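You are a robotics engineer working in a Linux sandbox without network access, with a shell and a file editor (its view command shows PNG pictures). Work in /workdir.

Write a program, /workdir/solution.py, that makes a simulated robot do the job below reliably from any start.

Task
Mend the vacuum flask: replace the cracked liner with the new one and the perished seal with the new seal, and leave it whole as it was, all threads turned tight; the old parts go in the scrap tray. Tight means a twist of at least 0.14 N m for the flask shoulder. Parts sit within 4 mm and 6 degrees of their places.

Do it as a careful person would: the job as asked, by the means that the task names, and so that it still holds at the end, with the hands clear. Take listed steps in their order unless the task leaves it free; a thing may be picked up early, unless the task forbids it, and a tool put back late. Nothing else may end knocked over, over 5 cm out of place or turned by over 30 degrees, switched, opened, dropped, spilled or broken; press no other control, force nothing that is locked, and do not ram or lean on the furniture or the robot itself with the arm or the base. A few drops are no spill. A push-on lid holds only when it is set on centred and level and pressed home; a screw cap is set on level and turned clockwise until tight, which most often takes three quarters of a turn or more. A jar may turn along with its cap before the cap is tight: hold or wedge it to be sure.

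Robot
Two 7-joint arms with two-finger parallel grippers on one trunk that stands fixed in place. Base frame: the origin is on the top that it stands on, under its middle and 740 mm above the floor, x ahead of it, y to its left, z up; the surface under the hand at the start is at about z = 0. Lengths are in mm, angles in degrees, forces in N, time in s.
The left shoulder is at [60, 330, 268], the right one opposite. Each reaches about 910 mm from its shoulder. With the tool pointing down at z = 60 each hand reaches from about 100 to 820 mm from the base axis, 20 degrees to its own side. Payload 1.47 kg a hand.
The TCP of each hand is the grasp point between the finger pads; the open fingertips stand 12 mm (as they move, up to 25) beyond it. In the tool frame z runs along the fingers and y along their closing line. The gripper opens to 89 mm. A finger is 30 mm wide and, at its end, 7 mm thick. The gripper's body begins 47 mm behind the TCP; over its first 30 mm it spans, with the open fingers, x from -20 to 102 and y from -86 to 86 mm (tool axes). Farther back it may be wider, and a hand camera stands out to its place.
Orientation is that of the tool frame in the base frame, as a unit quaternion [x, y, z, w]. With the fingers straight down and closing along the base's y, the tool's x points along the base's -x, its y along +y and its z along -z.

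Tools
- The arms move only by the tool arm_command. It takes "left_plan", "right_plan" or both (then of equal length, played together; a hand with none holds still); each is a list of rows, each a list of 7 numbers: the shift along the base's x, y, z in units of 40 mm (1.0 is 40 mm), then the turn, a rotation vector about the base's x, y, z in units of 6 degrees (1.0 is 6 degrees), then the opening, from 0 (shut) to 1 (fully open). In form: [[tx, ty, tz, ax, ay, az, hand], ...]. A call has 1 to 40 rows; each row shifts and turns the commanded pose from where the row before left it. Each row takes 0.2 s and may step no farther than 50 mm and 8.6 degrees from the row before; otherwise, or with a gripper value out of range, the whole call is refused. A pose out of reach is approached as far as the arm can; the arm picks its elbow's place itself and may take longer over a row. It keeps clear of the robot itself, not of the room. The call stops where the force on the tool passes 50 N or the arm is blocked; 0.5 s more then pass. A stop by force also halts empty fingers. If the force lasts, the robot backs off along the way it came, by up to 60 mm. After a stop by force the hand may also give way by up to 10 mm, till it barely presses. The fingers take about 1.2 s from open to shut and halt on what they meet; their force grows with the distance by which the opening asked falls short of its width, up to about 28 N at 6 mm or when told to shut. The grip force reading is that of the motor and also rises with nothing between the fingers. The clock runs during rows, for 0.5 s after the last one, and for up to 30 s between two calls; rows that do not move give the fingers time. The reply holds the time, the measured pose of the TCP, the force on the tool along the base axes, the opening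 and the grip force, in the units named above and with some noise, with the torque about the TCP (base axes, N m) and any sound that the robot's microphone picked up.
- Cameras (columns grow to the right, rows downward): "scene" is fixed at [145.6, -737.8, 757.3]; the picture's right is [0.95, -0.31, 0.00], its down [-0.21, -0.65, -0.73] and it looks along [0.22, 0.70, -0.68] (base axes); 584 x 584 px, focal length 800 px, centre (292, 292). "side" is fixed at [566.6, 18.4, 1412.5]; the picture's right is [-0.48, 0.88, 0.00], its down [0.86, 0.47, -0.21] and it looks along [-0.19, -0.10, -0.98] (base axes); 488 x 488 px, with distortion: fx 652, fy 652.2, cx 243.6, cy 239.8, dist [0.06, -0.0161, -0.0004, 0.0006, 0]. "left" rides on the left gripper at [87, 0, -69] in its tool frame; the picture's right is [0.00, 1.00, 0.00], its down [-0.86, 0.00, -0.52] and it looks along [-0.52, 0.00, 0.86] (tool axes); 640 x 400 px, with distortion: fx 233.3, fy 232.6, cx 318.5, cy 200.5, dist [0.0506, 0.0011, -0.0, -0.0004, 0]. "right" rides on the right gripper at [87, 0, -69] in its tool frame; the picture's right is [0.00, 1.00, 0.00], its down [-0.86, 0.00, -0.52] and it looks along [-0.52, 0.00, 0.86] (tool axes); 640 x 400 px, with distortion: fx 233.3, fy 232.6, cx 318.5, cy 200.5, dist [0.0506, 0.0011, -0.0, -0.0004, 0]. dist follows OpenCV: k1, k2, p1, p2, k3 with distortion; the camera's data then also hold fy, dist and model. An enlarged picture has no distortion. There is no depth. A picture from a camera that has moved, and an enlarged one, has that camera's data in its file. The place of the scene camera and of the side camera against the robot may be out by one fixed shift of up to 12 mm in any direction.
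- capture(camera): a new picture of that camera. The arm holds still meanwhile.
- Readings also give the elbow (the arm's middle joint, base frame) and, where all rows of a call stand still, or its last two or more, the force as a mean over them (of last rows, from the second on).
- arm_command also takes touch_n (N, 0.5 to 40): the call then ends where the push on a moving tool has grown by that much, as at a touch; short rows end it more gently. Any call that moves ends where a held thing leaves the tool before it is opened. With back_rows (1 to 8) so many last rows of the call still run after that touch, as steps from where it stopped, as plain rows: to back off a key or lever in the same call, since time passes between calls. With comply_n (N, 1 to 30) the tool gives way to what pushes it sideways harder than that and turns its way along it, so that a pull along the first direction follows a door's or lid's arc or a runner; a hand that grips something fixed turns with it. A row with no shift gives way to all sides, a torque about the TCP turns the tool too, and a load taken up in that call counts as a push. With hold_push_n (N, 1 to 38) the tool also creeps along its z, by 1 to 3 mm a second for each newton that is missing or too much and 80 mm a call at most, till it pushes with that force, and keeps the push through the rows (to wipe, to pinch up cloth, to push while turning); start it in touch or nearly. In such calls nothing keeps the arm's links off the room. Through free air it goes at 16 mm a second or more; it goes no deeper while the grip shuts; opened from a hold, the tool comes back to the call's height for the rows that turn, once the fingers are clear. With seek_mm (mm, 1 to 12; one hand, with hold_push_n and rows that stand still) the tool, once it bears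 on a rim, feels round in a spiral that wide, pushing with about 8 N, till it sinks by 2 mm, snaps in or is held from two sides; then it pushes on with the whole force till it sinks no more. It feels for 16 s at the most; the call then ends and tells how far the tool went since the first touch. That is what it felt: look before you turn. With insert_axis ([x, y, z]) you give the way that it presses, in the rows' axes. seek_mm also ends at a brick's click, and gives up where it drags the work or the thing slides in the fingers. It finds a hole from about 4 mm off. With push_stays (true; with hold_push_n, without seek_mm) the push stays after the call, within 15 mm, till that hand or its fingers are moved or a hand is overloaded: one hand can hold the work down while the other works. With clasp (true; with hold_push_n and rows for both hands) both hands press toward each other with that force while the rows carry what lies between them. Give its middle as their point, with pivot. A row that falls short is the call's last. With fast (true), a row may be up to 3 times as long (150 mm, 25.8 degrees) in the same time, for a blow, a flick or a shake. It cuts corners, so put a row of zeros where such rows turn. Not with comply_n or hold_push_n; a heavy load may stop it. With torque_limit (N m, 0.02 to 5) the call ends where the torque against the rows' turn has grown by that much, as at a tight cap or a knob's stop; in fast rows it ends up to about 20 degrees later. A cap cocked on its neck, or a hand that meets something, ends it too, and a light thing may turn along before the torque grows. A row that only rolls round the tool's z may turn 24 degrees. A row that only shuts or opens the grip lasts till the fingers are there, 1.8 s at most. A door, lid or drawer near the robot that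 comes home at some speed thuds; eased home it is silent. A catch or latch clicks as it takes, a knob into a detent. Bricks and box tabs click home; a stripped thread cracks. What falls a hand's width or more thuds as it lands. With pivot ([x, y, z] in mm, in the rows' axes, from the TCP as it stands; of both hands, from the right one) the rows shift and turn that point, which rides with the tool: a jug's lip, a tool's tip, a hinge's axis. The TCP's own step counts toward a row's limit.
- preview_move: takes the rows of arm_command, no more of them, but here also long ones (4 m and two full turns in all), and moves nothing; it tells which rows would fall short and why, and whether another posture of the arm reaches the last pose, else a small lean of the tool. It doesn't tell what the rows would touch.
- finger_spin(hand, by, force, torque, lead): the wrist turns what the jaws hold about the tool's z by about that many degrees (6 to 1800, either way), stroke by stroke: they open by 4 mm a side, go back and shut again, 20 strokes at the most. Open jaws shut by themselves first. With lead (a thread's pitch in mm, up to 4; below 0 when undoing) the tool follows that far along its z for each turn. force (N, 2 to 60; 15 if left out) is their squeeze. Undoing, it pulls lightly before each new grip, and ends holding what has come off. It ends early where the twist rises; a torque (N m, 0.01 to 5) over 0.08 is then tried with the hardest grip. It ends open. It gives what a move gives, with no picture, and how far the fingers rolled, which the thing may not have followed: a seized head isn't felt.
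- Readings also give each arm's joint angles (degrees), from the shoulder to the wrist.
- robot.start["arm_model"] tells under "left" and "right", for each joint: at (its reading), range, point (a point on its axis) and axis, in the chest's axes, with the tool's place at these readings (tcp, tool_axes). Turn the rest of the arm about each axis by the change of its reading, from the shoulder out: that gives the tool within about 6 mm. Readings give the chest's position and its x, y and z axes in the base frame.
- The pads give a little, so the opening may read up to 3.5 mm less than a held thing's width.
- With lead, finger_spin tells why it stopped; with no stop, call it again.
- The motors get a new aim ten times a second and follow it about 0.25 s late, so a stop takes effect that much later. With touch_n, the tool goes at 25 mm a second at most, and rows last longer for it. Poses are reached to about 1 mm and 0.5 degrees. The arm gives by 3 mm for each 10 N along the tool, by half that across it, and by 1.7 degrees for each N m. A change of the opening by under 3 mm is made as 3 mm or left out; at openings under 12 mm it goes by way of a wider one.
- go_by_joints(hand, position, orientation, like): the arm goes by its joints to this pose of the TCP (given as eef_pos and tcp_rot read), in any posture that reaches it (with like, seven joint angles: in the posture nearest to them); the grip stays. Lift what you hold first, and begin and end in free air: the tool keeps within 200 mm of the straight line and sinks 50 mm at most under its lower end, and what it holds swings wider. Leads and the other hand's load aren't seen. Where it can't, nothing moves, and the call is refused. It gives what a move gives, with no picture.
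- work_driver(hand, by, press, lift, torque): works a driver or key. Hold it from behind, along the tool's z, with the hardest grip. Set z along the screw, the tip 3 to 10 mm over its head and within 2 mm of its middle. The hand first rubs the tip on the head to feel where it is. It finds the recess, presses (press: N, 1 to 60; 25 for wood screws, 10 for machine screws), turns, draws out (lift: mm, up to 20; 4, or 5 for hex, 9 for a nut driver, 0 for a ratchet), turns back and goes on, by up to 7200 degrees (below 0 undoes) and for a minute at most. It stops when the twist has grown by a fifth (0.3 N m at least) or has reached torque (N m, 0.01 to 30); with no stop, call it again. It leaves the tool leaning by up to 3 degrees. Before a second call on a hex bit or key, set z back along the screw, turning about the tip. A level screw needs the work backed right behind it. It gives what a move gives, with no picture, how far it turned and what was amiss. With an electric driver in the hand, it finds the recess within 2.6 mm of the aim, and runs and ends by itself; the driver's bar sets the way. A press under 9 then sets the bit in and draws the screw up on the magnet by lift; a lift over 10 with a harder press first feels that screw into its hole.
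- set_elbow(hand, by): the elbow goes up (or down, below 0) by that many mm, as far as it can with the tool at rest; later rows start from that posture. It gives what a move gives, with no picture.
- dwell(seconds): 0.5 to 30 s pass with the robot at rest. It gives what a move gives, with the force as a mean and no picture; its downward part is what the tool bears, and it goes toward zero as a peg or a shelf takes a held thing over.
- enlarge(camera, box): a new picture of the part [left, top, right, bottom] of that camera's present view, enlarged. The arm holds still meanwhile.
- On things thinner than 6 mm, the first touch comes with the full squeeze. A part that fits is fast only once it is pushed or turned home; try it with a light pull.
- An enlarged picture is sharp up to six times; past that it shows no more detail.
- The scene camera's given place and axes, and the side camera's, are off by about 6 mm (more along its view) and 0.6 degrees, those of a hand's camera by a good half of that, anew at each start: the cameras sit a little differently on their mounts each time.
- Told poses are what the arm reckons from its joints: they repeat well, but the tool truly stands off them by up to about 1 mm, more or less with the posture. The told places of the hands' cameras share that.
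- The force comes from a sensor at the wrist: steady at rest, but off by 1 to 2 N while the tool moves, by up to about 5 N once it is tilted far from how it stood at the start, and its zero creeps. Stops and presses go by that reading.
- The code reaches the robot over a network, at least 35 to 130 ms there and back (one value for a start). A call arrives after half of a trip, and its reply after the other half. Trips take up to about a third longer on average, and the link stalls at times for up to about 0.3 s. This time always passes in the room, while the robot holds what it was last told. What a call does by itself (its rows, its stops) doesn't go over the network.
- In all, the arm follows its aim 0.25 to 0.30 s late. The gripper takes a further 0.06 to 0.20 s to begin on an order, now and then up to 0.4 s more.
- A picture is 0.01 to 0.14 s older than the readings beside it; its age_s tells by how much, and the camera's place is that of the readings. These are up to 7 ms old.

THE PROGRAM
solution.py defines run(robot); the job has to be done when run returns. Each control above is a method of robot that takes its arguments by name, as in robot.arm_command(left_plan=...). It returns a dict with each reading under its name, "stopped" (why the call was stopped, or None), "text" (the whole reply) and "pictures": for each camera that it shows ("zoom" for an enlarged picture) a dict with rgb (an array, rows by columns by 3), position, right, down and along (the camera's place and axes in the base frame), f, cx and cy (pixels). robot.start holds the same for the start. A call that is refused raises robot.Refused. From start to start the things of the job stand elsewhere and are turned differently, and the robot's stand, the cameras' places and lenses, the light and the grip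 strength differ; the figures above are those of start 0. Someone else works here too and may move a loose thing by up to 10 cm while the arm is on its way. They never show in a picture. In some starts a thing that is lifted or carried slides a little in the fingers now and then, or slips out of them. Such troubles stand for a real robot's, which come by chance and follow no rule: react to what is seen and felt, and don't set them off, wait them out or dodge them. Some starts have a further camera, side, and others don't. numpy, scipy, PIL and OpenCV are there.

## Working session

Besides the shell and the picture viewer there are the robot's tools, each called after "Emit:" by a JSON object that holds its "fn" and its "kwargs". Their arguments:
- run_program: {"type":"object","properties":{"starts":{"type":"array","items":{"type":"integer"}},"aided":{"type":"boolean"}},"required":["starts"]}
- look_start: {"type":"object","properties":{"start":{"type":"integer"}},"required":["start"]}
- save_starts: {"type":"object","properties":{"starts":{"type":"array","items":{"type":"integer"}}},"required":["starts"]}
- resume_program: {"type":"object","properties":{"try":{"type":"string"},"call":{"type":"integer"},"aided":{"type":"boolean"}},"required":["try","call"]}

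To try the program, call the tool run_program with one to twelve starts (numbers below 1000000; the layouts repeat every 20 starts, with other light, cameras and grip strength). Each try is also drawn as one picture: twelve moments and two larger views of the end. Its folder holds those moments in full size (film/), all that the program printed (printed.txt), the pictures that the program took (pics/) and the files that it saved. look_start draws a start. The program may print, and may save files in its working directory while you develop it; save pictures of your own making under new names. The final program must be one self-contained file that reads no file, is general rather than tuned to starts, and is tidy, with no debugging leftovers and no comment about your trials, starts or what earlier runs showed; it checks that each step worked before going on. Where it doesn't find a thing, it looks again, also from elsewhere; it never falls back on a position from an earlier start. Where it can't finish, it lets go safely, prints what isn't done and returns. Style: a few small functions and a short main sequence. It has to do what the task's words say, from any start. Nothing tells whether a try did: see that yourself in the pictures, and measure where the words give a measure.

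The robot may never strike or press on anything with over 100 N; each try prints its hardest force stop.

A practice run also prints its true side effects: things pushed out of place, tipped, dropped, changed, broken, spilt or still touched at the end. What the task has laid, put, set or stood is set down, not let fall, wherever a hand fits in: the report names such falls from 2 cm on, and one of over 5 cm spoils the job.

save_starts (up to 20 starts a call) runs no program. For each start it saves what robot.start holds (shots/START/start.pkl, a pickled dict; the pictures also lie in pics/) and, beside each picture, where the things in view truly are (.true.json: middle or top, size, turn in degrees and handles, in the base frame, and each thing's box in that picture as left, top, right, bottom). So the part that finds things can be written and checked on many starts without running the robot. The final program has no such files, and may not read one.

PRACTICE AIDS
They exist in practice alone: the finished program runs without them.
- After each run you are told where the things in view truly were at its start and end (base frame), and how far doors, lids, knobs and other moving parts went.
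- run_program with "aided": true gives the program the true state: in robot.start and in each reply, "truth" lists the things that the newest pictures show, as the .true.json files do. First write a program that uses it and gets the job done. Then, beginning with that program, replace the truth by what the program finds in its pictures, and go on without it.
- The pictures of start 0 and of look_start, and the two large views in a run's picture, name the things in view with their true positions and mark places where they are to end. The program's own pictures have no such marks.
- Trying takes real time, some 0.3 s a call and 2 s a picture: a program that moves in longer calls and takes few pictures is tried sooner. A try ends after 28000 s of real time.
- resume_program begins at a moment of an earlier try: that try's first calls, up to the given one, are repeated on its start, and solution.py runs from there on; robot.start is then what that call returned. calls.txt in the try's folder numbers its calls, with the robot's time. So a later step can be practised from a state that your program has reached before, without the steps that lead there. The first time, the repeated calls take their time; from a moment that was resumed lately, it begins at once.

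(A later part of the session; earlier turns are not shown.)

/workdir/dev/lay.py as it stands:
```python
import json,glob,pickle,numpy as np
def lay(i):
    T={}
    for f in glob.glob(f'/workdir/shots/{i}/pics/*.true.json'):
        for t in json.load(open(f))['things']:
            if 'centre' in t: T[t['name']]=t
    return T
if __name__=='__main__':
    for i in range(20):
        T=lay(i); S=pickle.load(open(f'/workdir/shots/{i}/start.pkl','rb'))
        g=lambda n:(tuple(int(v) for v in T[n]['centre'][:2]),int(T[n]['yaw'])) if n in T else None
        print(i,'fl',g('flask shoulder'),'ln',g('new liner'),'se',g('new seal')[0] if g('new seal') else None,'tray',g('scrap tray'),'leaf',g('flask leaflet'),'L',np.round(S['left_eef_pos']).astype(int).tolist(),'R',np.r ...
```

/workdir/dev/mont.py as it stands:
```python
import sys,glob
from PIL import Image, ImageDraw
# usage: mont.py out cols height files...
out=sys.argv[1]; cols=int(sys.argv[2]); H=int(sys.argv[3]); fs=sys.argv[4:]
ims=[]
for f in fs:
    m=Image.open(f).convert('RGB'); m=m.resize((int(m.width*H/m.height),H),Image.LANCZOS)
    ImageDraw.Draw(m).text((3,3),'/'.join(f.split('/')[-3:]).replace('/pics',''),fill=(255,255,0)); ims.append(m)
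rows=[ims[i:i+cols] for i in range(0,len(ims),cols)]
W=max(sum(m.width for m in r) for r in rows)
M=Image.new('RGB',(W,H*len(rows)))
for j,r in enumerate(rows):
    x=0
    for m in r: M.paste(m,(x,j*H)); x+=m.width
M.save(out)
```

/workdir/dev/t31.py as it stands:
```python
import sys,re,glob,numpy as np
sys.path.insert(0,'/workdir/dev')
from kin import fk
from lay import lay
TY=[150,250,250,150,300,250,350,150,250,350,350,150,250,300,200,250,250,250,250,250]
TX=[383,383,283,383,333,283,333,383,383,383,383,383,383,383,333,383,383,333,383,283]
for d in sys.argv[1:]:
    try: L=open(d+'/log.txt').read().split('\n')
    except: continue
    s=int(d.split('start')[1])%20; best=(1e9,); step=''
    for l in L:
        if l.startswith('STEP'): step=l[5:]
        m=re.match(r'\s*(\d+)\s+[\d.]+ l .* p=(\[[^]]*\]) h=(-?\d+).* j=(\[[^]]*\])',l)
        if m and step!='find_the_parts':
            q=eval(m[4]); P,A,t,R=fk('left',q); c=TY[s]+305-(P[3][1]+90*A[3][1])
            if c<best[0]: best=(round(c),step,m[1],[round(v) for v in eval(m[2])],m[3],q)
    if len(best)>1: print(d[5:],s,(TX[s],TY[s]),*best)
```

Emit:
{"fn": "run_program", "kwargs": {"starts": [172,173,174,175,176,177,178,179,180,181,182,185], "aided": false}}

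```text
start 172: the program ran to its end; ended at 1150 s after 602 calls; force stops 0; side effects: none; picture: runs/093_start172/film.png
truly, at the start (base frame, mm): flask body middle [349.0, -80.0, 68.0], turned -110.0 degrees; new liner middle [530.0, -273.0, 96.0], turned -89.0 degrees; new seal middle [374.0, -228.0, 6.0], turned 31.0 degrees; flask cover middle [357.0, -56.0, 207.0], turned -110.0 degrees; flask shoulder middle [357.0, -56.0, 166.0], turned -110.0 degrees; scrap tray top [383.0, 250.0, 4.0], turned 90.0 degrees
truly, at the end (base frame, mm): flask body middle [364.0, -75.0, 68.0], turned -86.0 degrees; new liner middle [363.0, -48.0, 103.0], turned -149.0 degrees; new seal middle [363.0, -49.0, 192.0], turned 32.0 degrees; pouring ring middle [363.0, -49.0, 211.0], turned 58.0 degrees; cork stopper middle [363.0, -49.0, 207.0], turned 79.0 degrees; flask cover middle [363.0, -49.0, 207.0], turned 80.0 degrees; flask shoulder middle [363.0, -49.0, 166.0], turned 58.0 degrees; cracked liner middle [341.0, 254.0, 97.0], turned -95.0 degrees; perished seal middle [436.0, 255.0, 10.0], turned -175.0 degrees; scrap tray top [383.0, 250.0, 4.0], turned 90.0 degrees
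Setback: the new seal does not sit level.
Setback: the new seal does not sit level.

start 173: the program ran to its end; ended at 233 s after 141 calls; force stops 0; side effects: none; picture: runs/093_start173/film.png
truly, at the start (base frame, mm): flask body middle [260.0, -56.0, 68.0], turned -109.0 degrees; new liner middle [516.0, -140.0, 96.0], turned -79.0 degrees; new seal middle [334.0, 80.0, 6.0], turned -58.0 degrees; flask cover middle [268.0, -32.0, 207.0], turned -109.0 degrees; flask shoulder middle [268.0, -32.0, 166.0], turned -109.0 degrees; scrap tray top [383.0, 300.0, 4.0], turned 90.0 degrees; liner carton middle [516.0, -140.0, 25.0], turned -79.0 degrees
truly, at the end (base frame, mm): flask body middle [260.0, -56.0, 68.0], turned -109.0 degrees; new liner middle [516.0, -140.0, 96.0], turned -79.0 degrees; new seal middle [334.0, 80.0, 6.0], turned -58.0 degrees; pouring ring middle [268.0, -32.0, 211.0], turned -109.0 degrees; cork stopper middle [268.0, -32.0, 207.0], turned -109.0 degrees; flask cover middle [468.0, -623.0, 29.0], turned 72.0 degrees; flask shoulder middle [268.0, -32.0, 166.0], turned -109.0 degrees; scrap tray top [383.0, 300.0, 4.0], turned 90.0 degrees
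Setback: the flask cover is not where it was put.
Setback: the flask cover was not found.
Setback: the flask cover was not found.
Setback: the flask cover was not found.
Setback: the flask cover was not found.
Setback: the flask cover was not found.
Setback: the flask cover was not found.
Setback: the flask cover was not found.
Not done: take the cover off, unscrew the shoulder, scrap the seal, scrap the liner, fit the liner, fit the seal, screw the shoulder on, put the cover on. Reason: the flask cover was not found.

start 174: the program ran to its end; ended at 886 s after 468 calls; force stops 0; side effects: none; picture: runs/093_start174/film.png
truly, at the start (base frame, mm): flask body middle [395.0, -136.0, 68.0], turned -39.0 degrees; new liner middle [391.0, -330.0, 96.0], turned -80.0 degrees; new seal middle [233.0, -150.0, 6.0], turned -101.0 degrees; flask cover middle [375.0, -120.0, 207.0], turned -39.0 degrees; flask shoulder middle [375.0, -120.0, 166.0], turned -39.0 degrees; scrap tray top [333.0, 200.0, 4.0], turned 90.0 degrees; flask leaflet middle [560.0, 206.0, 133.0], turned -90.0 degrees; liner carton middle [391.0, -330.0, 25.0], turned -80.0 degrees; scrap tray middle [333.0, 200.0, 18.0], turned -90.0 degrees
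truly, at the end (base frame, mm): flask body middle [392.0, -137.0, 68.0], turned -47.0 degrees; new liner middle [374.0, -120.0, 103.0], turned -167.0 degrees; new seal middle [374.0, -120.0, 192.0], turned -94.0 degrees; pouring ring middle [374.0, -119.0, 211.0], turned 92.0 degrees; cork stopper middle [374.0, -119.0, 207.0], turned 104.0 degrees; flask cover middle [374.0, -119.0, 207.0], turned 79.0 degrees; flask shoulder middle [375.0, -119.0, 166.0], turned 92.0 degrees; cracked liner middle [290.0, 209.0, 97.0], turned -30.0 degrees; perished seal middle [385.0, 197.0, 10.0], turned -125.0 degrees; scrap tray top [333.0, 200.0, 4.0], turned 90.0 degrees; liner carton middle [391.0, -330.0, 25.0], turned -80.0 degrees
Setback: the flask cover has been moved.

start 175: the program ran to its end; ended at 767 s after 400 calls; force stops 0; side effects: none; picture: runs/093_start175/film.png
truly, at the start (base frame, mm): flask body middle [273.0, -32.0, 68.0], turned -65.0 degrees; new liner middle [420.0, -300.0, 96.0], turned -127.0 degrees; new seal middle [315.0, -181.0, 6.0], turned -11.0 degrees; flask cover middle [262.0, -9.0, 207.0], turned -65.0 degrees; flask shoulder middle [262.0, -9.0, 166.0], turned -65.0 degrees; scrap tray top [383.0, 250.0, 4.0], turned 90.0 degrees; liner carton middle [420.0, -300.0, 25.0], turned -127.0 degrees; scrap tray middle [383.0, 250.0, 18.0], turned -90.0 degrees
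truly, at the end (base frame, mm): flask body middle [283.0, -12.0, 68.0], turned -34.0 degrees; new liner middle [263.0, 3.0, 103.0], turned 36.0 degrees; new seal middle [263.0, 3.0, 192.0], turned 5.0 degrees; pouring ring middle [262.0, 2.0, 211.0], turned 2.0 degrees; cork stopper middle [263.0, 3.0, 207.0], turned 16.0 degrees; flask cover middle [262.0, 3.0, 207.0], turned 36.0 degrees; flask shoulder middle [262.0, 2.0, 166.0], turned 1.0 degrees; cracked liner middle [342.0, 255.0, 97.0], turned -39.0 degrees; perished seal middle [427.0, 253.0, 10.0], turned -45.0 degrees; scrap tray top [383.0, 250.0, 4.0], turned 90.0 degrees

start 176: the program ran to its end; ended at 727 s after 378 calls; force stops 0; side effects: none; picture: runs/093_start176/film.png
truly, at the start (base frame, mm): flask body middle [303.0, -57.0, 68.0], turned -105.0 degrees; new liner middle [546.0, -155.0, 96.0], turned -89.0 degrees; new seal middle [408.0, -263.0, 6.0], turned -164.0 degrees; flask cover middle [309.0, -33.0, 207.0], turned -105.0 degrees; flask shoulder middle [309.0, -33.0, 166.0], turned -105.0 degrees; scrap tray top [383.0, 250.0, 4.0], turned 90.0 degrees; scrap tray middle [383.0, 250.0, 18.0], turned -90.0 degrees; liner carton middle [546.0, -155.0, 25.0], turned -89.0 degrees; flask leaflet middle [662.0, 171.0, 133.0], turned -90.0 degrees
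truly, at the end (base frame, mm): flask body middle [306.0, -58.0, 68.0], turned -104.0 degrees; new liner middle [311.0, -34.0, 103.0], turned -170.0 degrees; new seal middle [311.0, -34.0, 192.0], turned -69.0 degrees; pouring ring middle [311.0, -33.0, 211.0], turned -52.0 degrees; cork stopper middle [311.0, -34.0, 207.0], turned -38.0 degrees; flask cover middle [312.0, -34.0, 207.0], turned -144.0 degrees; flask shoulder middle [312.0, -33.0, 166.0], turned -52.0 degrees; cracked liner middle [344.0, 254.0, 97.0], turned -93.0 degrees; perished seal middle [433.0, 257.0, 10.0], turned -93.0 degrees; scrap tray top [383.0, 250.0, 4.0], turned 90.0 degrees

start 177: the program ran to its end; ended at 857 s after 462 calls; force stops 0; side effects: none; picture: runs/093_start177/film.png
truly, at the start (base frame, mm): flask body middle [274.0, 14.0, 68.0], turned -154.0 degrees; new liner middle [439.0, -234.0, 96.0], turned -73.0 degrees; new seal middle [230.0, -160.0, 6.0], turned 77.0 degrees; flask cover middle [297.0, 25.0, 207.0], turned -154.0 degrees; flask shoulder middle [297.0, 25.0, 166.0], turned -154.0 degrees; scrap tray top [333.0, 250.0, 4.0], turned 90.0 degrees; flask leaflet middle [574.0, 108.0, 133.0], turned -92.0 degrees; scrap tray middle [333.0, 250.0, 18.0], turned -90.0 degrees; liner carton middle [439.0, -234.0, 25.0], turned -73.0 degrees
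truly, at the end (base frame, mm): flask body middle [285.0, 18.0, 68.0], turned -141.0 degrees; new liner middle [306.0, 34.0, 103.0], turned 69.0 degrees; new seal middle [305.0, 34.0, 192.0], turned 98.0 degrees; flask cover middle [304.0, 34.0, 207.0], turned 61.0 degrees; flask shoulder middle [305.0, 34.0, 166.0], turned -19.0 degrees; cracked liner middle [296.0, 253.0, 97.0], turned -133.0 degrees; perished seal middle [385.0, 254.0, 10.0], turned -142.0 degrees; scrap tray top [333.0, 250.0, 4.0], turned 90.0 degrees; liner carton middle [439.0, -234.0, 25.0], turned -73.0 degrees
Setback: the flask cover has been moved.

start 178: the program ran to its end; ended at 1024 s after 538 calls; force stops 0; side effects: none; picture: runs/093_start178/film.png
truly, at the start (base frame, mm): flask body middle [360.0, -105.0, 68.0], turned -89.0 degrees; new liner middle [510.0, -203.0, 96.0], turned -65.0 degrees; new seal middle [415.0, -320.0, 6.0], turned -124.0 degrees; flask cover middle [359.0, -79.0, 207.0], turned -89.0 degrees; flask shoulder middle [359.0, -79.0, 166.0], turned -89.0 degrees; scrap tray top [383.0, 250.0, 4.0], turned 90.0 degrees; flask leaflet middle [644.0, 113.0, 133.0], turned -99.0 degrees; liner carton middle [510.0, -203.0, 25.0], turned -65.0 degrees; scrap tray middle [383.0, 250.0, 18.0], turned -90.0 degrees
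truly, at the end (base frame, mm): flask body middle [364.0, -105.0, 68.0], turned -85.0 degrees; new liner middle [362.0, -81.0, 103.0], turned -156.0 degrees; new seal middle [362.0, -81.0, 192.0], turned 44.0 degrees; pouring ring middle [361.0, -80.0, 211.0], turned 55.0 degrees; cork stopper middle [361.0, -81.0, 207.0], turned 68.0 degrees; flask cover middle [361.0, -80.0, 207.0], turned 105.0 degrees; flask shoulder middle [362.0, -80.0, 166.0], turned 55.0 degrees; cracked liner middle [344.0, 256.0, 97.0], turned -74.0 degrees; perished seal middle [434.0, 256.0, 10.0], turned -127.0 degrees; scrap tray top [383.0, 250.0, 4.0], turned 90.0 degrees; liner carton middle [510.0, -203.0, 25.0], turned -65.0 degrees
Setback: the new seal does not sit level.

start 179: the program ran to its end; ended at 824 s after 426 calls; force stops 0; side effects: none; picture: runs/093_start179/film.png
truly, at the start (base frame, mm): flask body middle [374.0, -108.0, 68.0], turned -85.0 degrees; new liner middle [275.0, -258.0, 96.0], turned -90.0 degrees; new seal middle [256.0, 3.0, 6.0], turned -4.0 degrees; flask cover middle [372.0, -82.0, 207.0], turned -85.0 degrees; flask shoulder middle [372.0, -82.0, 166.0], turned -85.0 degrees; scrap tray top [283.0, 250.0, 4.0], turned 90.0 degrees; flask leaflet middle [531.0, 233.0, 133.0], turned -92.0 degrees; liner carton middle [275.0, -258.0, 25.0], turned -90.0 degrees; scrap tray middle [283.0, 250.0, 18.0], turned -90.0 degrees
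truly, at the end (base frame, mm): flask body middle [382.0, -106.0, 68.0], turned -88.0 degrees; new liner middle [382.0, -81.0, 103.0], turned 173.0 degrees; new seal middle [382.0, -80.0, 192.0], turned -147.0 degrees; pouring ring middle [382.0, -80.0, 211.0], turned 118.0 degrees; cork stopper middle [382.0, -81.0, 207.0], turned 135.0 degrees; flask cover middle [382.0, -80.0, 207.0], turned 27.0 degrees; flask shoulder middle [381.0, -80.0, 166.0], turned 118.0 degrees; cracked liner middle [244.0, 255.0, 97.0], turned -69.0 degrees; perished seal middle [334.0, 255.0, 10.0], turned -75.0 degrees; scrap tray top [283.0, 250.0, 4.0], turned 90.0 degrees; liner carton middle [275.0, -258.0, 25.0], turned -90.0 degrees

start 180: the program ran to its end; ended at 965 s after 531 calls; force stops 0; side effects: none; picture: runs/093_start180/film.png
truly, at the start (base frame, mm): flask body middle [357.0, -155.0, 68.0], turned -68.0 degrees; new liner middle [419.0, -347.0, 96.0], turned -122.0 degrees; new seal middle [169.0, -246.0, 6.0], turned 30.0 degrees; flask cover middle [348.0, -131.0, 207.0], turned -68.0 degrees; flask shoulder middle [348.0, -131.0, 166.0], turned -68.0 degrees; scrap tray top [383.0, 150.0, 4.0], turned 90.0 degrees
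truly, at the end (base frame, mm): flask body middle [370.0, -148.0, 68.0], turned -45.0 degrees; new liner middle [352.0, -130.0, 103.0], turned 164.0 degrees; new seal middle [139.0, -377.0, 6.0], turned 95.0 degrees; pouring ring middle [596.0, -260.0, 88.0], turned 81.0 degrees; cork stopper middle [595.0, -260.0, 84.0], turned 80.0 degrees; flask cover middle [175.0, -14.0, 36.0], turned -81.0 degrees; flask shoulder middle [596.0, -260.0, 43.0], turned 81.0 degrees; cracked liner middle [345.0, 156.0, 97.0], turned -45.0 degrees; scrap tray top [383.0, 150.0, 4.0], turned 90.0 degrees; liner carton middle [419.0, -347.0, 25.0], turned -122.0 degrees
Setback: the right hand was held up on its way (stopped in row 14 (right hand): the held thing left the tool; the commanded pose is now the measured one).
Setback: the right arm does not reach [ 141. -378.].
Setback: the right arm does not reach [ 141. -378.].
Setback: the right arm does not reach [ 141. -378.].
Setback: the right arm does not reach [ 141. -378.].
Setback: the right arm does not reach [ 141. -379.].
Setback: the right arm does not reach [ 141. -378.].
Setback: the right arm does not reach [ 141. -378.].
Not done: fit the seal, screw the shoulder on, put the cover on. Reason: the right arm does not reach [ 141. -378.].

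start 181: the program ran to its end; ended at 1186 s after 658 calls; force stops 0; side effects: none; picture: runs/093_start181/film.png
truly, at the start (base frame, mm): flask body middle [233.0, -90.0, 68.0], turned -86.0 degrees; new liner middle [427.0, -298.0, 96.0], turned -123.0 degrees; new seal middle [451.0, -11.0, 6.0], turned 118.0 degrees; flask cover middle [231.0, -65.0, 207.0], turned -86.0 degrees; flask shoulder middle [231.0, -65.0, 166.0], turned -86.0 degrees; scrap tray top [383.0, 250.0, 4.0], turned 90.0 degrees
truly, at the end (base frame, mm): flask body middle [239.0, -82.0, 68.0], turned -76.0 degrees; new liner middle [233.0, -57.0, 103.0], turned 29.0 degrees; new seal middle [233.0, -58.0, 192.0], turned 26.0 degrees; pouring ring middle [233.0, -58.0, 211.0], turned 162.0 degrees; cork stopper middle [233.0, -57.0, 207.0], turned 173.0 degrees; flask cover middle [532.0, -116.0, 29.0], turned -31.0 degrees; flask shoulder middle [233.0, -58.0, 166.0], turned 162.0 degrees; cracked liner middle [345.0, 256.0, 97.0], turned -68.0 degrees; perished seal middle [434.0, 262.0, 10.0], turned -69.0 degrees; scrap tray top [383.0, 250.0, 4.0], turned 90.0 degrees; liner carton middle [427.0, -298.0, 25.0], turned -123.0 degrees
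Setback: the new seal is not in the hand.
Setback: the fingers met something at the new seal.
Setback: the right hand was held up on its way (stopped in row 4 (right hand): the held thing left the tool; the commanded pose is now the measured one).
Setback: the flask cover was not found.
Setback: the flask cover was not found.
Setback: the flask cover was not found.
Setback: the flask cover was not found.
Setback: the flask cover was not found.
Setback: the flask cover was not found.
Setback: the flask cover was not found.
Not done: put the cover on. Reason: the flask cover was not found.

start 182: the program ran to its end; ended at 878 s after 464 calls; force stops 0; side effects: none; picture: runs/093_start182/film.png
truly, at the start (base frame, mm): flask body middle [181.0, 50.0, 68.0], turned -130.0 degrees; new liner middle [327.0, -299.0, 96.0], turned -99.0 degrees; new seal middle [323.0, 84.0, 6.0], turned 155.0 degrees; flask cover middle [198.0, 70.0, 207.0], turned -130.0 degrees; flask shoulder middle [198.0, 70.0, 166.0], turned -130.0 degrees; scrap tray top [283.0, 250.0, 4.0], turned 90.0 degrees; flask leaflet middle [518.0, 139.0, 133.0], turned -91.0 degrees
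truly, at the end (base frame, mm): flask body middle [189.0, 51.0, 68.0], turned -123.0 degrees; new liner middle [203.0, 71.0, 103.0], turned -135.0 degrees; new seal middle [203.0, 72.0, 192.0], turned 167.0 degrees; pouring ring middle [203.0, 72.0, 211.0], turned -141.0 degrees; cork stopper middle [204.0, 71.0, 207.0], turned -126.0 degrees; flask cover middle [203.0, 72.0, 207.0], turned 137.0 degrees; flask shoulder middle [202.0, 72.0, 166.0], turned -141.0 degrees; cracked liner middle [241.0, 255.0, 97.0], turned -114.0 degrees; perished seal middle [331.0, 257.0, 10.0], turned 179.0 degrees; scrap tray top [283.0, 250.0, 4.0], turned 90.0 degrees

start 185: the program ran to its end; ended at 888 s after 490 calls; force stops 0; side effects: none; picture: runs/093_start185/film.png
truly, at the start (base frame, mm): flask body middle [118.0, -40.0, 68.0], turned -96.0 degrees; new liner middle [255.0, -245.0, 96.0], turned -117.0 degrees; new seal middle [370.0, -31.0, 6.0], turned -67.0 degrees; flask cover middle [121.0, -15.0, 207.0], turned -96.0 degrees; flask shoulder middle [121.0, -15.0, 166.0], turned -96.0 degrees; scrap tray top [283.0, 250.0, 4.0], turned 90.0 degrees; flask leaflet middle [543.0, 111.0, 133.0], turned -95.0 degrees; scrap tray middle [283.0, 250.0, 18.0], turned -90.0 degrees
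truly, at the end (base frame, mm): flask body middle [130.0, -31.0, 68.0], turned -68.0 degrees; new liner middle [119.0, -8.0, 103.0], turned 174.0 degrees; new seal middle [120.0, -8.0, 192.0], turned 22.0 degrees; pouring ring middle [120.0, -8.0, 211.0], turned 78.0 degrees; cork stopper middle [119.0, -8.0, 207.0], turned 84.0 degrees; flask cover middle [120.0, -8.0, 207.0], turned -120.0 degrees; flask shoulder middle [120.0, -8.0, 166.0], turned 78.0 degrees; cracked liner middle [245.0, 255.0, 97.0], turned -80.0 degrees; perished seal middle [335.0, 254.0, 10.0], turned -82.0 degrees; scrap tray top [283.0, 250.0, 4.0], turned 90.0 degrees; liner carton middle [255.0, -245.0, 25.0], turned -117.0 degrees
```

```bash
cd /workdir; f(){ L=runs/093_start$1/log.txt; n=$(grep -n "$2" $L | head -1 | cut -d: -f1); sed -n "$((n-$3)),$((n+$4))p" $L | grep -v -E "^ *T |PEAK|THERE" | sed -E 's/ j=\[[^]]*\]//; s/stopped in//; s/the force on the tool changed.*/touch/' | cut -c1-190; echo; }; f 173 "not where" 20 0; f 181 "held thing left" 9 3; f 180 "held thing left" 7 3; python dev/t31.py runs/093_* | sort -k5 -n | head -3
```

```text
  21   44.8 r 2  p=[267.9, -30.7, 273.3] h=60 F=[0.0, 0.1, 0.1] M=[-0.02, 0.0, 0.01] w=80.8 g=0.1
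  22   48.0 r 13 {'touch_n': 3.0} p=[268.0, -31.0, 218.1] h=60 F=[-0.1, 0.2, -0.2] M=[-0.02, -0.02, 0.01] w=80.8 g=0.0
  23   49.8 r 3  p=[268.1, -31.2, 218.0] h=60 F=[-0.09, 0.09, -0.11] M=[-0.03, -0.02, 0.01] w=57.6 g=27.3
  24   51.8 r 7  p=[267.9, -30.6, 233.6] h=60 F=[-0.05, -0.1, -0.25] M=[0.0, 0.02, 0.0] w=57.6 g=27.3
  25   53.5 r 5  p=[268.1, -31.6, 312.5] h=60 F=[0.3, 0.0, -0.3] M=[-0.01, 0.03, 0.01] w=57.6 g=27.9
  26   56.6 r 12  p=[360.2, -219.3, 312.8] h=60 F=[-0.1, 0.0, -0.3] M=[0.0, -0.01, 0.0] w=57.6 g=27.4
  27   57.8 r go_by_joints  p=[360.1, -220.1, 312.7] h=60 F=[-0.1, 0.0, -0.2] M=[-0.01, -0.02, 0.01] w=57.6 g=27.4
  28   58.8 r go_by_joints  p=[360.1, -219.9, 312.5] h=60 F=[-0.3, 0.3, -0.3] M=[-0.05, -0.04, 0.0] w=57.6 g=27.4
  29   59.6 r go_by_joints  p=[360.1, -220.0, 312.7] h=60 F=[-0.2, 0.2, -0.3] M=[-0.04, -0.03, 0.0] w=57.6 g=27.5
  30   62.2 r 10  p=[359.7, -220.6, 71.8] h=60 F=[-0.1, -0.1, -0.4] M=[0.01, -0.01, 0.01] w=57.6 g=27.0
  31   63.8 r 5 {'touch_n': 2.5} p=[359.8, -220.7, 54.8] h=60 F=[0.1, -0.1, -0.2] M=[0.01, 0.01, 0.0] w=57.6 g=27.0
  32   65.3 r 10 {'touch_n': 2.5} p=[359.7, -219.9, 50.3] h=60 F=[-0.1, 0.0, 0.8] M=[-0.02, 0.01, 0.0] w=57.6 g=27.2 STOP  row 5 (right hand): touch
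  33   67.0 r 3  p=[359.7, -219.9, 50.1] h=60 F=[-0.13, 0.16, 0.03] M=[-0.04, -0.01, 0.01] w=74.9 g=0.0
  34   68.6 r 5  p=[359.7, -220.2, 117.3] h=60 F=[-0.2, 0.2, -0.3] M=[-0.03, -0.03, 0.0] w=74.9 g=0.1
  35   71.0 r 9  p=[359.5, -220.0, 300.4] h=60 F=[-0.2, 0.1, -0.1] M=[-0.03, -0.02, 0.0] w=74.9 g=0.0
      NOTE ['heard: thud']
  36   72.5 r 4  p=[318.7, -294.5, 300.1] h=60 F=[0.0, 0.0, -0.2] M=[-0.02, 0.0, 0.0] w=74.9 g=0.0
  37 r enlarge confirm:flask cover
Setback: the flask cover is not where it was put.

   SIGHT perished seal [232.9, -62.24] [0.04, 0.02]
   LOCATED perished seal [233.07, -62.24] err None cam [0.17, -0.03, -0.0, 0.0]
   GAP perished seal 130 0.0 -92 429
 113  227.6 l 13  p=[232.6, -63.0, 299.7] h=-70 F=[0.1, 0.1, 0.0] M=[-0.01, 0.01, 0.0] w=66.0 g=0.0
 114  229.0 l 4  p=[232.6, -62.2, 227.2] h=-70 F=[0.4, 0.1, 0.1] M=[-0.02, 0.05, 0.0] w=66.0 g=0.1
 115  231.4 l 9 {'touch_n': 3.0} p=[233.0, -62.1, 188.3] h=-70 F=[0.3, 0.2, 0.4] M=[-0.02, 0.03, -0.01] w=66.0 g=0.1
 116  233.4 l 3  p=[233.0, -62.1, 188.3] h=-70 F=[0.22, 0.08, 0.36] M=[0.0, 0.01, -0.01] w=43.6 g=3.1
 117  234.6 l 3  p=[233.0, -62.1, 188.3] h=-70 F=[0.23, 0.03, 0.37] M=[-0.01, 0.03, -0.01] w=43.6 g=3.1
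 118  235.6 l 6  p=[232.7, -62.6, 196.5] h=-70 F=[-0.2, 0.0, -0.2] M=[0.02, -0.03, -0.01] w=42.4 g=1.4 STOP  row 4 (left hand): the held thing left the tool; the commanded pose is now the me
 119  237.0 l 4  p=[232.9, -62.3, 197.2] h=-70 F=[0.08, 0.07, 0.13] M=[-0.03, 0.0, -0.02] w=43.6 g=2.9
   PULL 42.0 197.2 43.6 2.9 -0.3
 120  238.2 l 3  p=[232.9, -62.2, 197.2] h=-70 F=[0.06, 0.06, 0.13] M=[-0.02, -0.03, -0.01] w=44.4 g=5.0

 220  451.0 r 36 {'touch_n': 3.0} p=[168.9, -248.7, 28.3] h=70 F=[-0.1, 0.1, 0.3] M=[-0.01, -0.03, 0.0] w=65.9 g=0.1
 221  453.4 r 3  p=[169.5, -248.6, 29.2] h=70 F=[-0.34, 0.55, 2.85] M=[0.01, -0.01, 0.01] w=20.8 g=21.5
 222  455.5 r 7  p=[169.0, -248.9, 43.7] h=70 F=[0.0, 0.19, 0.3] M=[-0.01, -0.01, 0.0] w=20.8 g=21.6
 223  456.3 r 1  p=[168.9, -248.9, 43.6] h=70 F=[0.05, 0.25, 0.29] M=[-0.02, 0.01, -0.01] w=20.8 g=21.6
 224  459.4 r 12  p=[169.1, -248.8, 300.0] h=70 F=[-0.1, 0.4, 0.1] M=[-0.04, -0.02, 0.01] w=20.8 g=21.4
 225  462.7 r 17  p=[320.4, -469.3, 300.7] h=18 F=[0.0, -0.1, 0.4] M=[0.02, -0.04, 0.01] w=28.0 g=0.1 STOP  row 14 (right hand): the held thing left the tool; the commanded pose is now the m
      NOTE ['heard: thud']
Setback: the right hand was held up on its way ( row 14 (right hand): the held thing left the tool; the commanded pose is now the measured one).
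 226  463.6 r 1  p=[320.5, -469.1, 300.3] h=18 F=[0.13, 0.3, 0.18] M=[-0.01, 0.01, 0.01] w=0.0 g=19.6

093_start185 5 (283, 250) 42 scrap_the_liner 235 [274, 338, 300] -110 [23, -57, -15, 146, -12, 90, -96]
093_start179 19 (283, 250) 43 scrap_the_liner 200 [266, 310, 300] -90 [24, -57, -11, 147, -9, 90, -72]
093_start174 14 (333, 200) 58 scrap_the_liner 164 [346, 214, 430] -1 [21, -29, 1, 110, 0, 98, 21]
```

```bash
cd /workdir; L=runs/093_start181/log.txt; n=$(grep -n "Setback: the right hand was held" $L | head -1 | cut -d: -f1); sed -n "$((n-10)),$((n))p" $L | grep -v -E "^ *T |PEAK|THERE" | sed -E 's/ j=\[[^]]*\]//; s/stopped in//; s/ M=\[[^]]*\]//' | cut -c1-130; grep -n "Setback" $L | head -4 | cut -c1-80; sed -n 20,40p runs/093_start173/log.txt | grep -E "SIGHT|LOCATED|GAP|THERE"; R=runs/093_start173; ls $R/film; python dev/mont.py /tmp/m.png 3 420 $R/film/02_*.png $R/film/03_*.png $R/film/04_*.png
```

```text
 547 1014.4 r 13  p=[499.0, -139.5, 300.9] h=20 F=[-0.4, 0.3, 0.3] w=80.8 g=0.0
 548 1016.6 r 8  p=[500.0, -139.5, 101.7] h=20 F=[-0.5, 0.2, 0.4] w=80.8 g=0.1
 549 r capture straddle:flask cover
 550 1019.8 r 13 {'touch_n': 3.0} p=[500.2, -139.8, 46.4] h=20 F=[-0.4, 0.2, 0.3] w=80.8 g=0.0
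 551 1021.6 r 3  p=[500.3, -139.9, 46.5] h=20 F=[-0.45, 0.18, 0.53] w=58.0 g=26.8
 552 1023.6 r 7  p=[500.0, -139.1, 61.7] h=20 F=[-0.72, 0.18, -0.14] w=58.0 g=26.7
 553 1026.6 r 12  p=[500.0, -139.4, 312.7] h=20 F=[-0.6, 0.0, 0.0] w=58.0 g=27.5
 554 1028.2 r 20  p=[430.7, -117.8, 317.3] h=12 F=[-0.5, 0.0, 0.1] w=0.4 g=1.6 STOP  row 4 (right hand): the held thing left the t
      NOTE ['heard: thud']
Setback: the right hand was held up on its way ( row 4 (right hand): the held thing left the tool; the commanded pose is now the m
383:Setback: the new seal is not in the hand.
455:Setback: the fingers met something at the new seal.
752:Setback: the right hand was held up on its way (stopped in row 4 (right hand
800:Setback: the flask cover was not found.
   SIGHT flask cover [268.49, -29.32] 
   SIGHT flask cover [267.65, -32.99] 
   LOCATED flask cover [268.06, -31.15] err None cam [0.85, -1.68, 0.0, -0.0]
   GAP flask cover 155 0.0 -93 364
00_0s.png
01_23s.png
02_37s.png
03_57s.png
04_69s.png
05_89s.png
06_107s.png
07_132s.png
08_151s.png
09_180s.png
10_202s.png
11_233s.png
```

View /tmp/m.png

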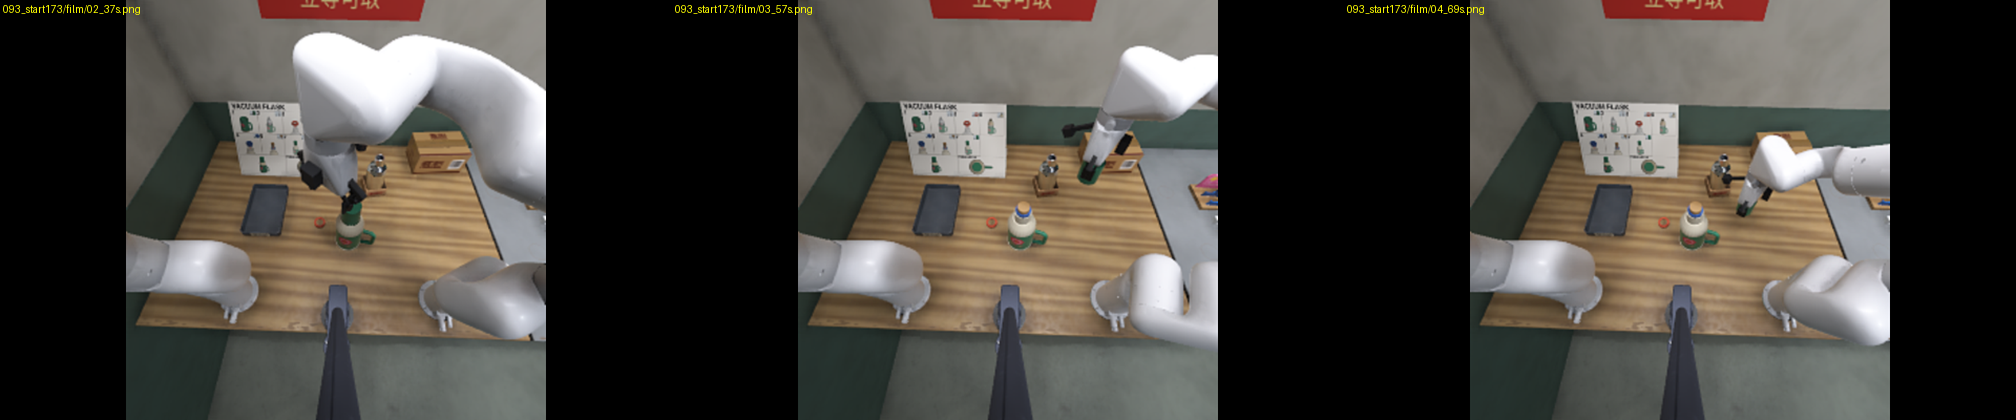

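```bash
cd /workdir && ls runs | tail -15 && wc -l dev/p*.py && cat dev/p0_head.py dev/p1_arm.py
```

```text
092_start22
092_start39
092_start5
093_start172
093_start173
093_start174
093_start175
093_start176
093_start177
093_start178
093_start179
093_start180
093_start181
093_start182
093_start185
   106 dev/p0_head.py
   104 dev/p0_v2.py
   172 dev/p1_arm.py
   204 dev/p2_see.py
   194 dev/p2_v2.py
   537 dev/p3_052.py
   564 dev/p3_058.py
   684 dev/p3_job.py
   521 dev/p3_old.py
   591 dev/p3_v2.py
   657 dev/p3_v3.py
  4334 total
"""Mend the vacuum flask: new liner, new seal, old parts into the scrap tray.

Every part is round and stands upright. Wide pictures from a hand's camera find it, and two looks
straight down on it measure its axis. Lengths are in mm, angles in degrees, forces in N, twists in N m.
"""
from collections import namedtuple
from contextlib import suppress
from dataclasses import dataclass, replace

import cv2
import numpy as np
from scipy import ndimage
from scipy.optimize import brute, least_squares
from scipy.signal import fftconvolve
from scipy.spatial.transform import Rotation

OPEN = 88.8             # the gripper's full opening
TIP = 24.5              # how far nearly shut fingers reach beyond the TCP
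MAX_ROLL = 130.0        # how far the hand may turn from facing away from its shoulder
CLEAR_Z = 300.0         # empty fingers pass over everything on the table at this height
HOME_Z = 430.0          # the arms change their posture and take wide pictures at this height
HAND_OUTLINE = np.array([(102, 20), (102, -20), (70, 0), (0, 86), (0, -86), (25, 60), (25, -60),
                         (-25, 60), (-25, -60), (-55, 0)])
FINGER_CORNERS = np.array([(12, 1), (12, -1), (-12, 1), (-12, -1)])
TRAY = (115.0, 75.0)    # half its length and half its width
LIP = 195.0             # height of the lip of a liner that stands in the flask
PITCH = 3.0             # of the shoulder's thread
THREAD = 730.0          # the turn from where it takes to where it is tight
TIGHT = 0.24            # the twist to which the shoulder is screwed
COCKED = 0.7            # a seal whose hole is seen so far off its middle is tilted by about 9 degrees
STEEP = 1.7             # and at this, it has slipped off the lip on one side
SPRING = 0.35           # how far ahead a squeezed seal ends up as it springs round
TRIES = 8               # for each step
WOOD = np.array([152.0, 114.5, 78.0])   # the table's colour in a balanced picture
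CELL = 5.0
GRID = np.stack(np.meshgrid(np.arange(-100, 800, CELL), np.arange(-750, 650, CELL)), axis=-1)

Sighting = namedtuple("Sighting", "xy sway cant upturned")
Stance = namedtuple("Stance", "gap xy roll")


class Setback(Exception):
    """Something did not go as it should; the step has to begin again."""


def wrap(angle):
    return (angle + 180.0) % 360.0 - 180.0


def unit(angle):
    angle = np.radians(angle)
    return np.stack([np.cos(angle), np.sin(angle)], axis=-1)


def angle_of(vector):
    return np.degrees(np.arctan2(vector[..., 1], vector[..., 0]))


def frame(heading):
    """The directions ahead and to the left, as rows."""
    return unit([heading, heading + 90.0])


def distance(a, b):
    return np.linalg.norm(np.subtract(a, b), axis=-1)


def fingers_down(heading, lean=0.0):
    """Tool orientation with the fingers down; the camera sticks out, and the wrist leans, toward heading."""
    return Rotation.from_euler("xyz", [180.0, lean, heading], degrees=True)


@dataclass(eq=False)
class Part:
    """A round, upright part: its shape, its look from above, how it is gripped and where it stands now."""
    name: str
    height: float
    radius: float
    rings: tuple            # radii of the round edges of its top
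    tint: tuple             # a colour, and the radii between which it shows
    seat: float             # height of its underside in the flask
    width: float = 0.0      # where the fingers take it
    squeezed: float = 0.0   # that width in a shut grip
    hang: float = 0.0       # of its underside below the TCP
    soft: bool = False      # a rubber ring
    xy: np.ndarray = None
    foot: float = 0.0       # height of its underside now
    cant: tuple = (0, 0)    # how far a ring's hole is seen off its middle, toward its low side
    upturned: bool = False
    slipped: bool = False   # out of the fingers, since it was last put down

    @property
    def top(self):
        return self.foot + self.height

    @property
    def seated(self):
        return self.foot == self.seat

    @property
    def cocked(self):
        return np.hypot(*self.cant) > COCKED

    @property
    def steep(self):
        return np.hypot(*self.cant) > STEEP
class Arm:
    """One arm with its fingers down. Roll is the hand's heading against its line from the shoulder."""

    def __init__(self, robot, side):
        self.robot, self.side = robot, side
        self.base = np.array(robot.start["arm_model"][side]["point"][0][:2])
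        self.home = self.base + [280.0, -130.0 * np.sign(self.base[1])]
        self.opening, self.lean = OPEN, 0.0
        self.read(robot.start)
        self.resync()
        self.camera = Camera(robot, side, self.pos, self.rot)

    def read(self, reply):
        def get(name):
            return reply[f"{self.side}_{name}"]
        self.pos = np.array(get("eef_pos"), float)
        self.rot = Rotation.from_quat(get("tcp_rot"))
        self.push = reply.get(f"{self.side}_mean force", get("force"))[2]
        self.twist = get("moment")[2]
        self.width, self.squeeze, self.joints = get("width"), get("grip_force"), get("joint angles")

    def bearing(self, xy):
        return angle_of(xy[..., :2] - self.base)

    @property
    def heading(self):
        return self.bearing(self.aim) + self.roll

    def resync(self):
        """Takes the measured pose for the commanded one, as the robot does after a stop."""
        heading = angle_of(self.rot.apply([1, 0, 0]))
        self.aim, self.roll = self.pos.copy(), wrap(heading - self.bearing(self.pos))
        self.righting = (fingers_down(heading, self.lean) * self.rot.inv()).as_rotvec(degrees=True)

    def reach(self, xy, z, spare=0.0):
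        """How far within its reach the hand is there: not cramped, not stretched, not at the other arm."""
        nearest, farthest = (76.0 + np.sqrt(max(span**2 - (z - 21.0) ** 2, 75.0**2)) for span in (150.0, 630.0))
        out = distance(xy, self.base)
        return min(out - nearest, farthest - out, distance(xy, self.base * [1, -1]) - 200 - spare)

    def row(self, shift=(0, 0, 0), turn=(0, 0, 0)):
        return [*np.divide(shift, 40.0), *np.divide(turn, 6.0), min(self.opening / OPEN, 1.0)]

    def play(self, rows, **options):
        """Runs the rows; returns why they were stopped, or None."""
        for first in range(0, len(rows), 40):
            reply = self.robot.arm_command(**{f"{self.side}_plan": rows[first:first + 40]}, **options)
            self.read(reply)
            if reply["stopped"]:
                return reply["stopped"]
        return None

    def grip(self, opening):
        """Opens or shuts the fingers and waits till they are at rest."""
        self.opening = opening
        for _ in range(4):
            before = self.width
            self.play([self.row()] * 3)
            if abs(self.width - before) < 1.0 or self.squeeze > 15 or abs(self.width - opening) < 1.0:
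                return

    def go(self, xy=None, z=None, roll=None, step=40.0):
        """A straight move through free air; the heading stays unless a roll is given."""
        goal = np.r_[self.aim[:2] if xy is None else xy, self.aim[2] if z is None else z]
        swept = self.bearing(goal) - self.bearing(self.aim)
        roll = self.roll - swept if roll is None else roll
        shift, turn = goal - (self.aim + self.pos) / 2, roll + swept - self.roll
        count = int(max(np.linalg.norm(shift) / step, abs(turn) / (8.4 if shift.any() else 23.0))) + 1
        tilts = int(np.ceil(np.linalg.norm(self.righting) / 6))
        rows = [self.row(turn=self.righting / tilts) for _ in range(tilts)]
        stopped = self.play(rows + [self.row(shift / count, (0, 0, turn / count))] * count + [self.row()])
        if not stopped and distance(self.pos, goal) > 2.0:
            stopped = self.play([self.row()] * 4)
        self.aim, self.roll, self.righting = goal, roll, np.zeros(3)
        if stopped or distance(self.pos, goal) > 5.0:
            self.resync()
            raise Setback(f"the {self.side} hand was held up on its way ({stopped})")

    def lean_by(self, lean):
        self.lean = lean
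        self.resync()
        self.go()

    def centre(self, xy):
        """Makes small corrections till the joints' friction lets the hand come to rest right at xy."""
        for _ in range(10):
            off = xy - self.pos[:2]
            if np.linalg.norm(off) < 0.35:
                return
            self.play([self.row((*(0.7 * off), 0))] + [self.row()] * 2)
            self.aim[:2] += 0.7 * off

    def lower(self, z, touch=3.0, step=5.0):
        """Goes straight down to z; returns True if it touched something on the way."""
        count = int(abs(z - self.aim[2]) / step) + 1
        rows = [self.row((0, 0, (z - self.aim[2]) / count))] * count
        stopped = self.play(rows + [self.row()], touch_n=touch)
        self.aim[2] = self.pos[2] if stopped else z
        return bool(stopped)

    def lift(self, by, step=10.0):
        """Goes straight up, also past a stop for a slipping load, and rests for a steady force reading."""
        z = self.aim[2] + by
        for _ in range(3):
            count = int(abs(z - self.aim[2]) / step) + 1
            if not self.play([self.row((0, 0, (z - self.aim[2]) / count))] * count + [self.row()] * 3):
                self.aim[2] = z
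                return
            self.resync()

    def turn_pressing(self, by, push, step=20.0, **options):
        """Turns (counter-clockwise from above) while pressing down; returns why it stopped."""
        count = int(abs(by) / step) + 1
        rows = [self.row()] * (push // 3) + [self.row(turn=(0, 0, by / count))] * count
        stopped = self.play(rows, hold_push_n=push, **options)
        self.roll += by
        if stopped:
            self.resync()
        return stopped

    def feel_in(self):
        """Feels round, pressing lightly, till what the hand holds gets past an edge."""
        self.play([self.row()] * 3, hold_push_n=8, seek_mm=3)
        self.resync()

    def ease(self):
        """Stops pressing down."""
        self.play([self.row()] * 8, hold_push_n=1)
        self.aim[2] = self.pos[2]

    def shoulder_turn(self, xy):
        """How far inward the arm points at xy, and the share of that for its first joint.
        The left arm stands by a wall, so its elbow is kept from swinging out; the more so, the more it is bent."""
        if self.side == "right":
            return self.bearing(xy), self.bearing(xy)
        bent = max(380.0 - distance(xy[:2], self.base), 0.0)
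        return -self.bearing(xy), min(-self.bearing(xy), 10.0) - bent / 7

    def swing(self, position, roll, lean, share=1.0):
        """Goes by the joints to a pose in free air, and by that share toward the posture with the elbow up."""
        inward, first = self.shoulder_turn(position)
        orientation = fingers_down(self.bearing(position) + roll, lean).as_quat()
        elbow_up = np.array([first, -20, inward - first, 110, 0, 90, roll * np.sign(self.base[1])])
        like = self.joints + share * (elbow_up - self.joints)
        self.read(self.robot.go_by_joints(
            hand=self.side, position=position.tolist(), orientation=orientation.tolist(), like=like.tolist()))
        self.aim, self.roll, self.righting = position.copy(), roll, np.zeros(3)

    def square_up(self):
        """Straight moves let the elbow stray sideways, where it could meet something.
        It comes back in stages, as a big swing would make the hand dip."""
        strayed = abs(self.joints[0] - self.shoulder_turn(self.aim)[1])
        if strayed > (35 if self.side == "right" else 20):
            with suppress(self.robot.Refused):
                for stages in range(int(strayed / 20) + 1, 0, -1):
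                    self.swing(self.aim, self.roll, self.lean, 1 / stages)

    def cross(self, goal, roll, step):
        """Goes across to a pose in free air. The left elbow strays toward the wall on a long way
        and as the hand turns clockwise, so that arm goes in stages."""
        strain = max(distance(goal, self.aim) / 200, (self.heading - self.bearing(goal) - roll) / 25)
        for stages in range(int(strain) + 1 if self.side == "left" else 1, 0, -1):
            stop = self.aim + (goal - self.aim) / stages
            self.go(stop[:2], stop[2], self.roll + (roll - self.roll) / stages, step)
            self.square_up()

    def swing_home(self):
        self.swing(np.r_[self.home, HOME_Z], 0.0, 0.0)

    def park(self):
        """Stands the arm up over its own foot, out of the other arm's way."""
        self.swing(np.r_[self.base + [360.0, 0.0], 740.0], 0.0, -40.0)
```

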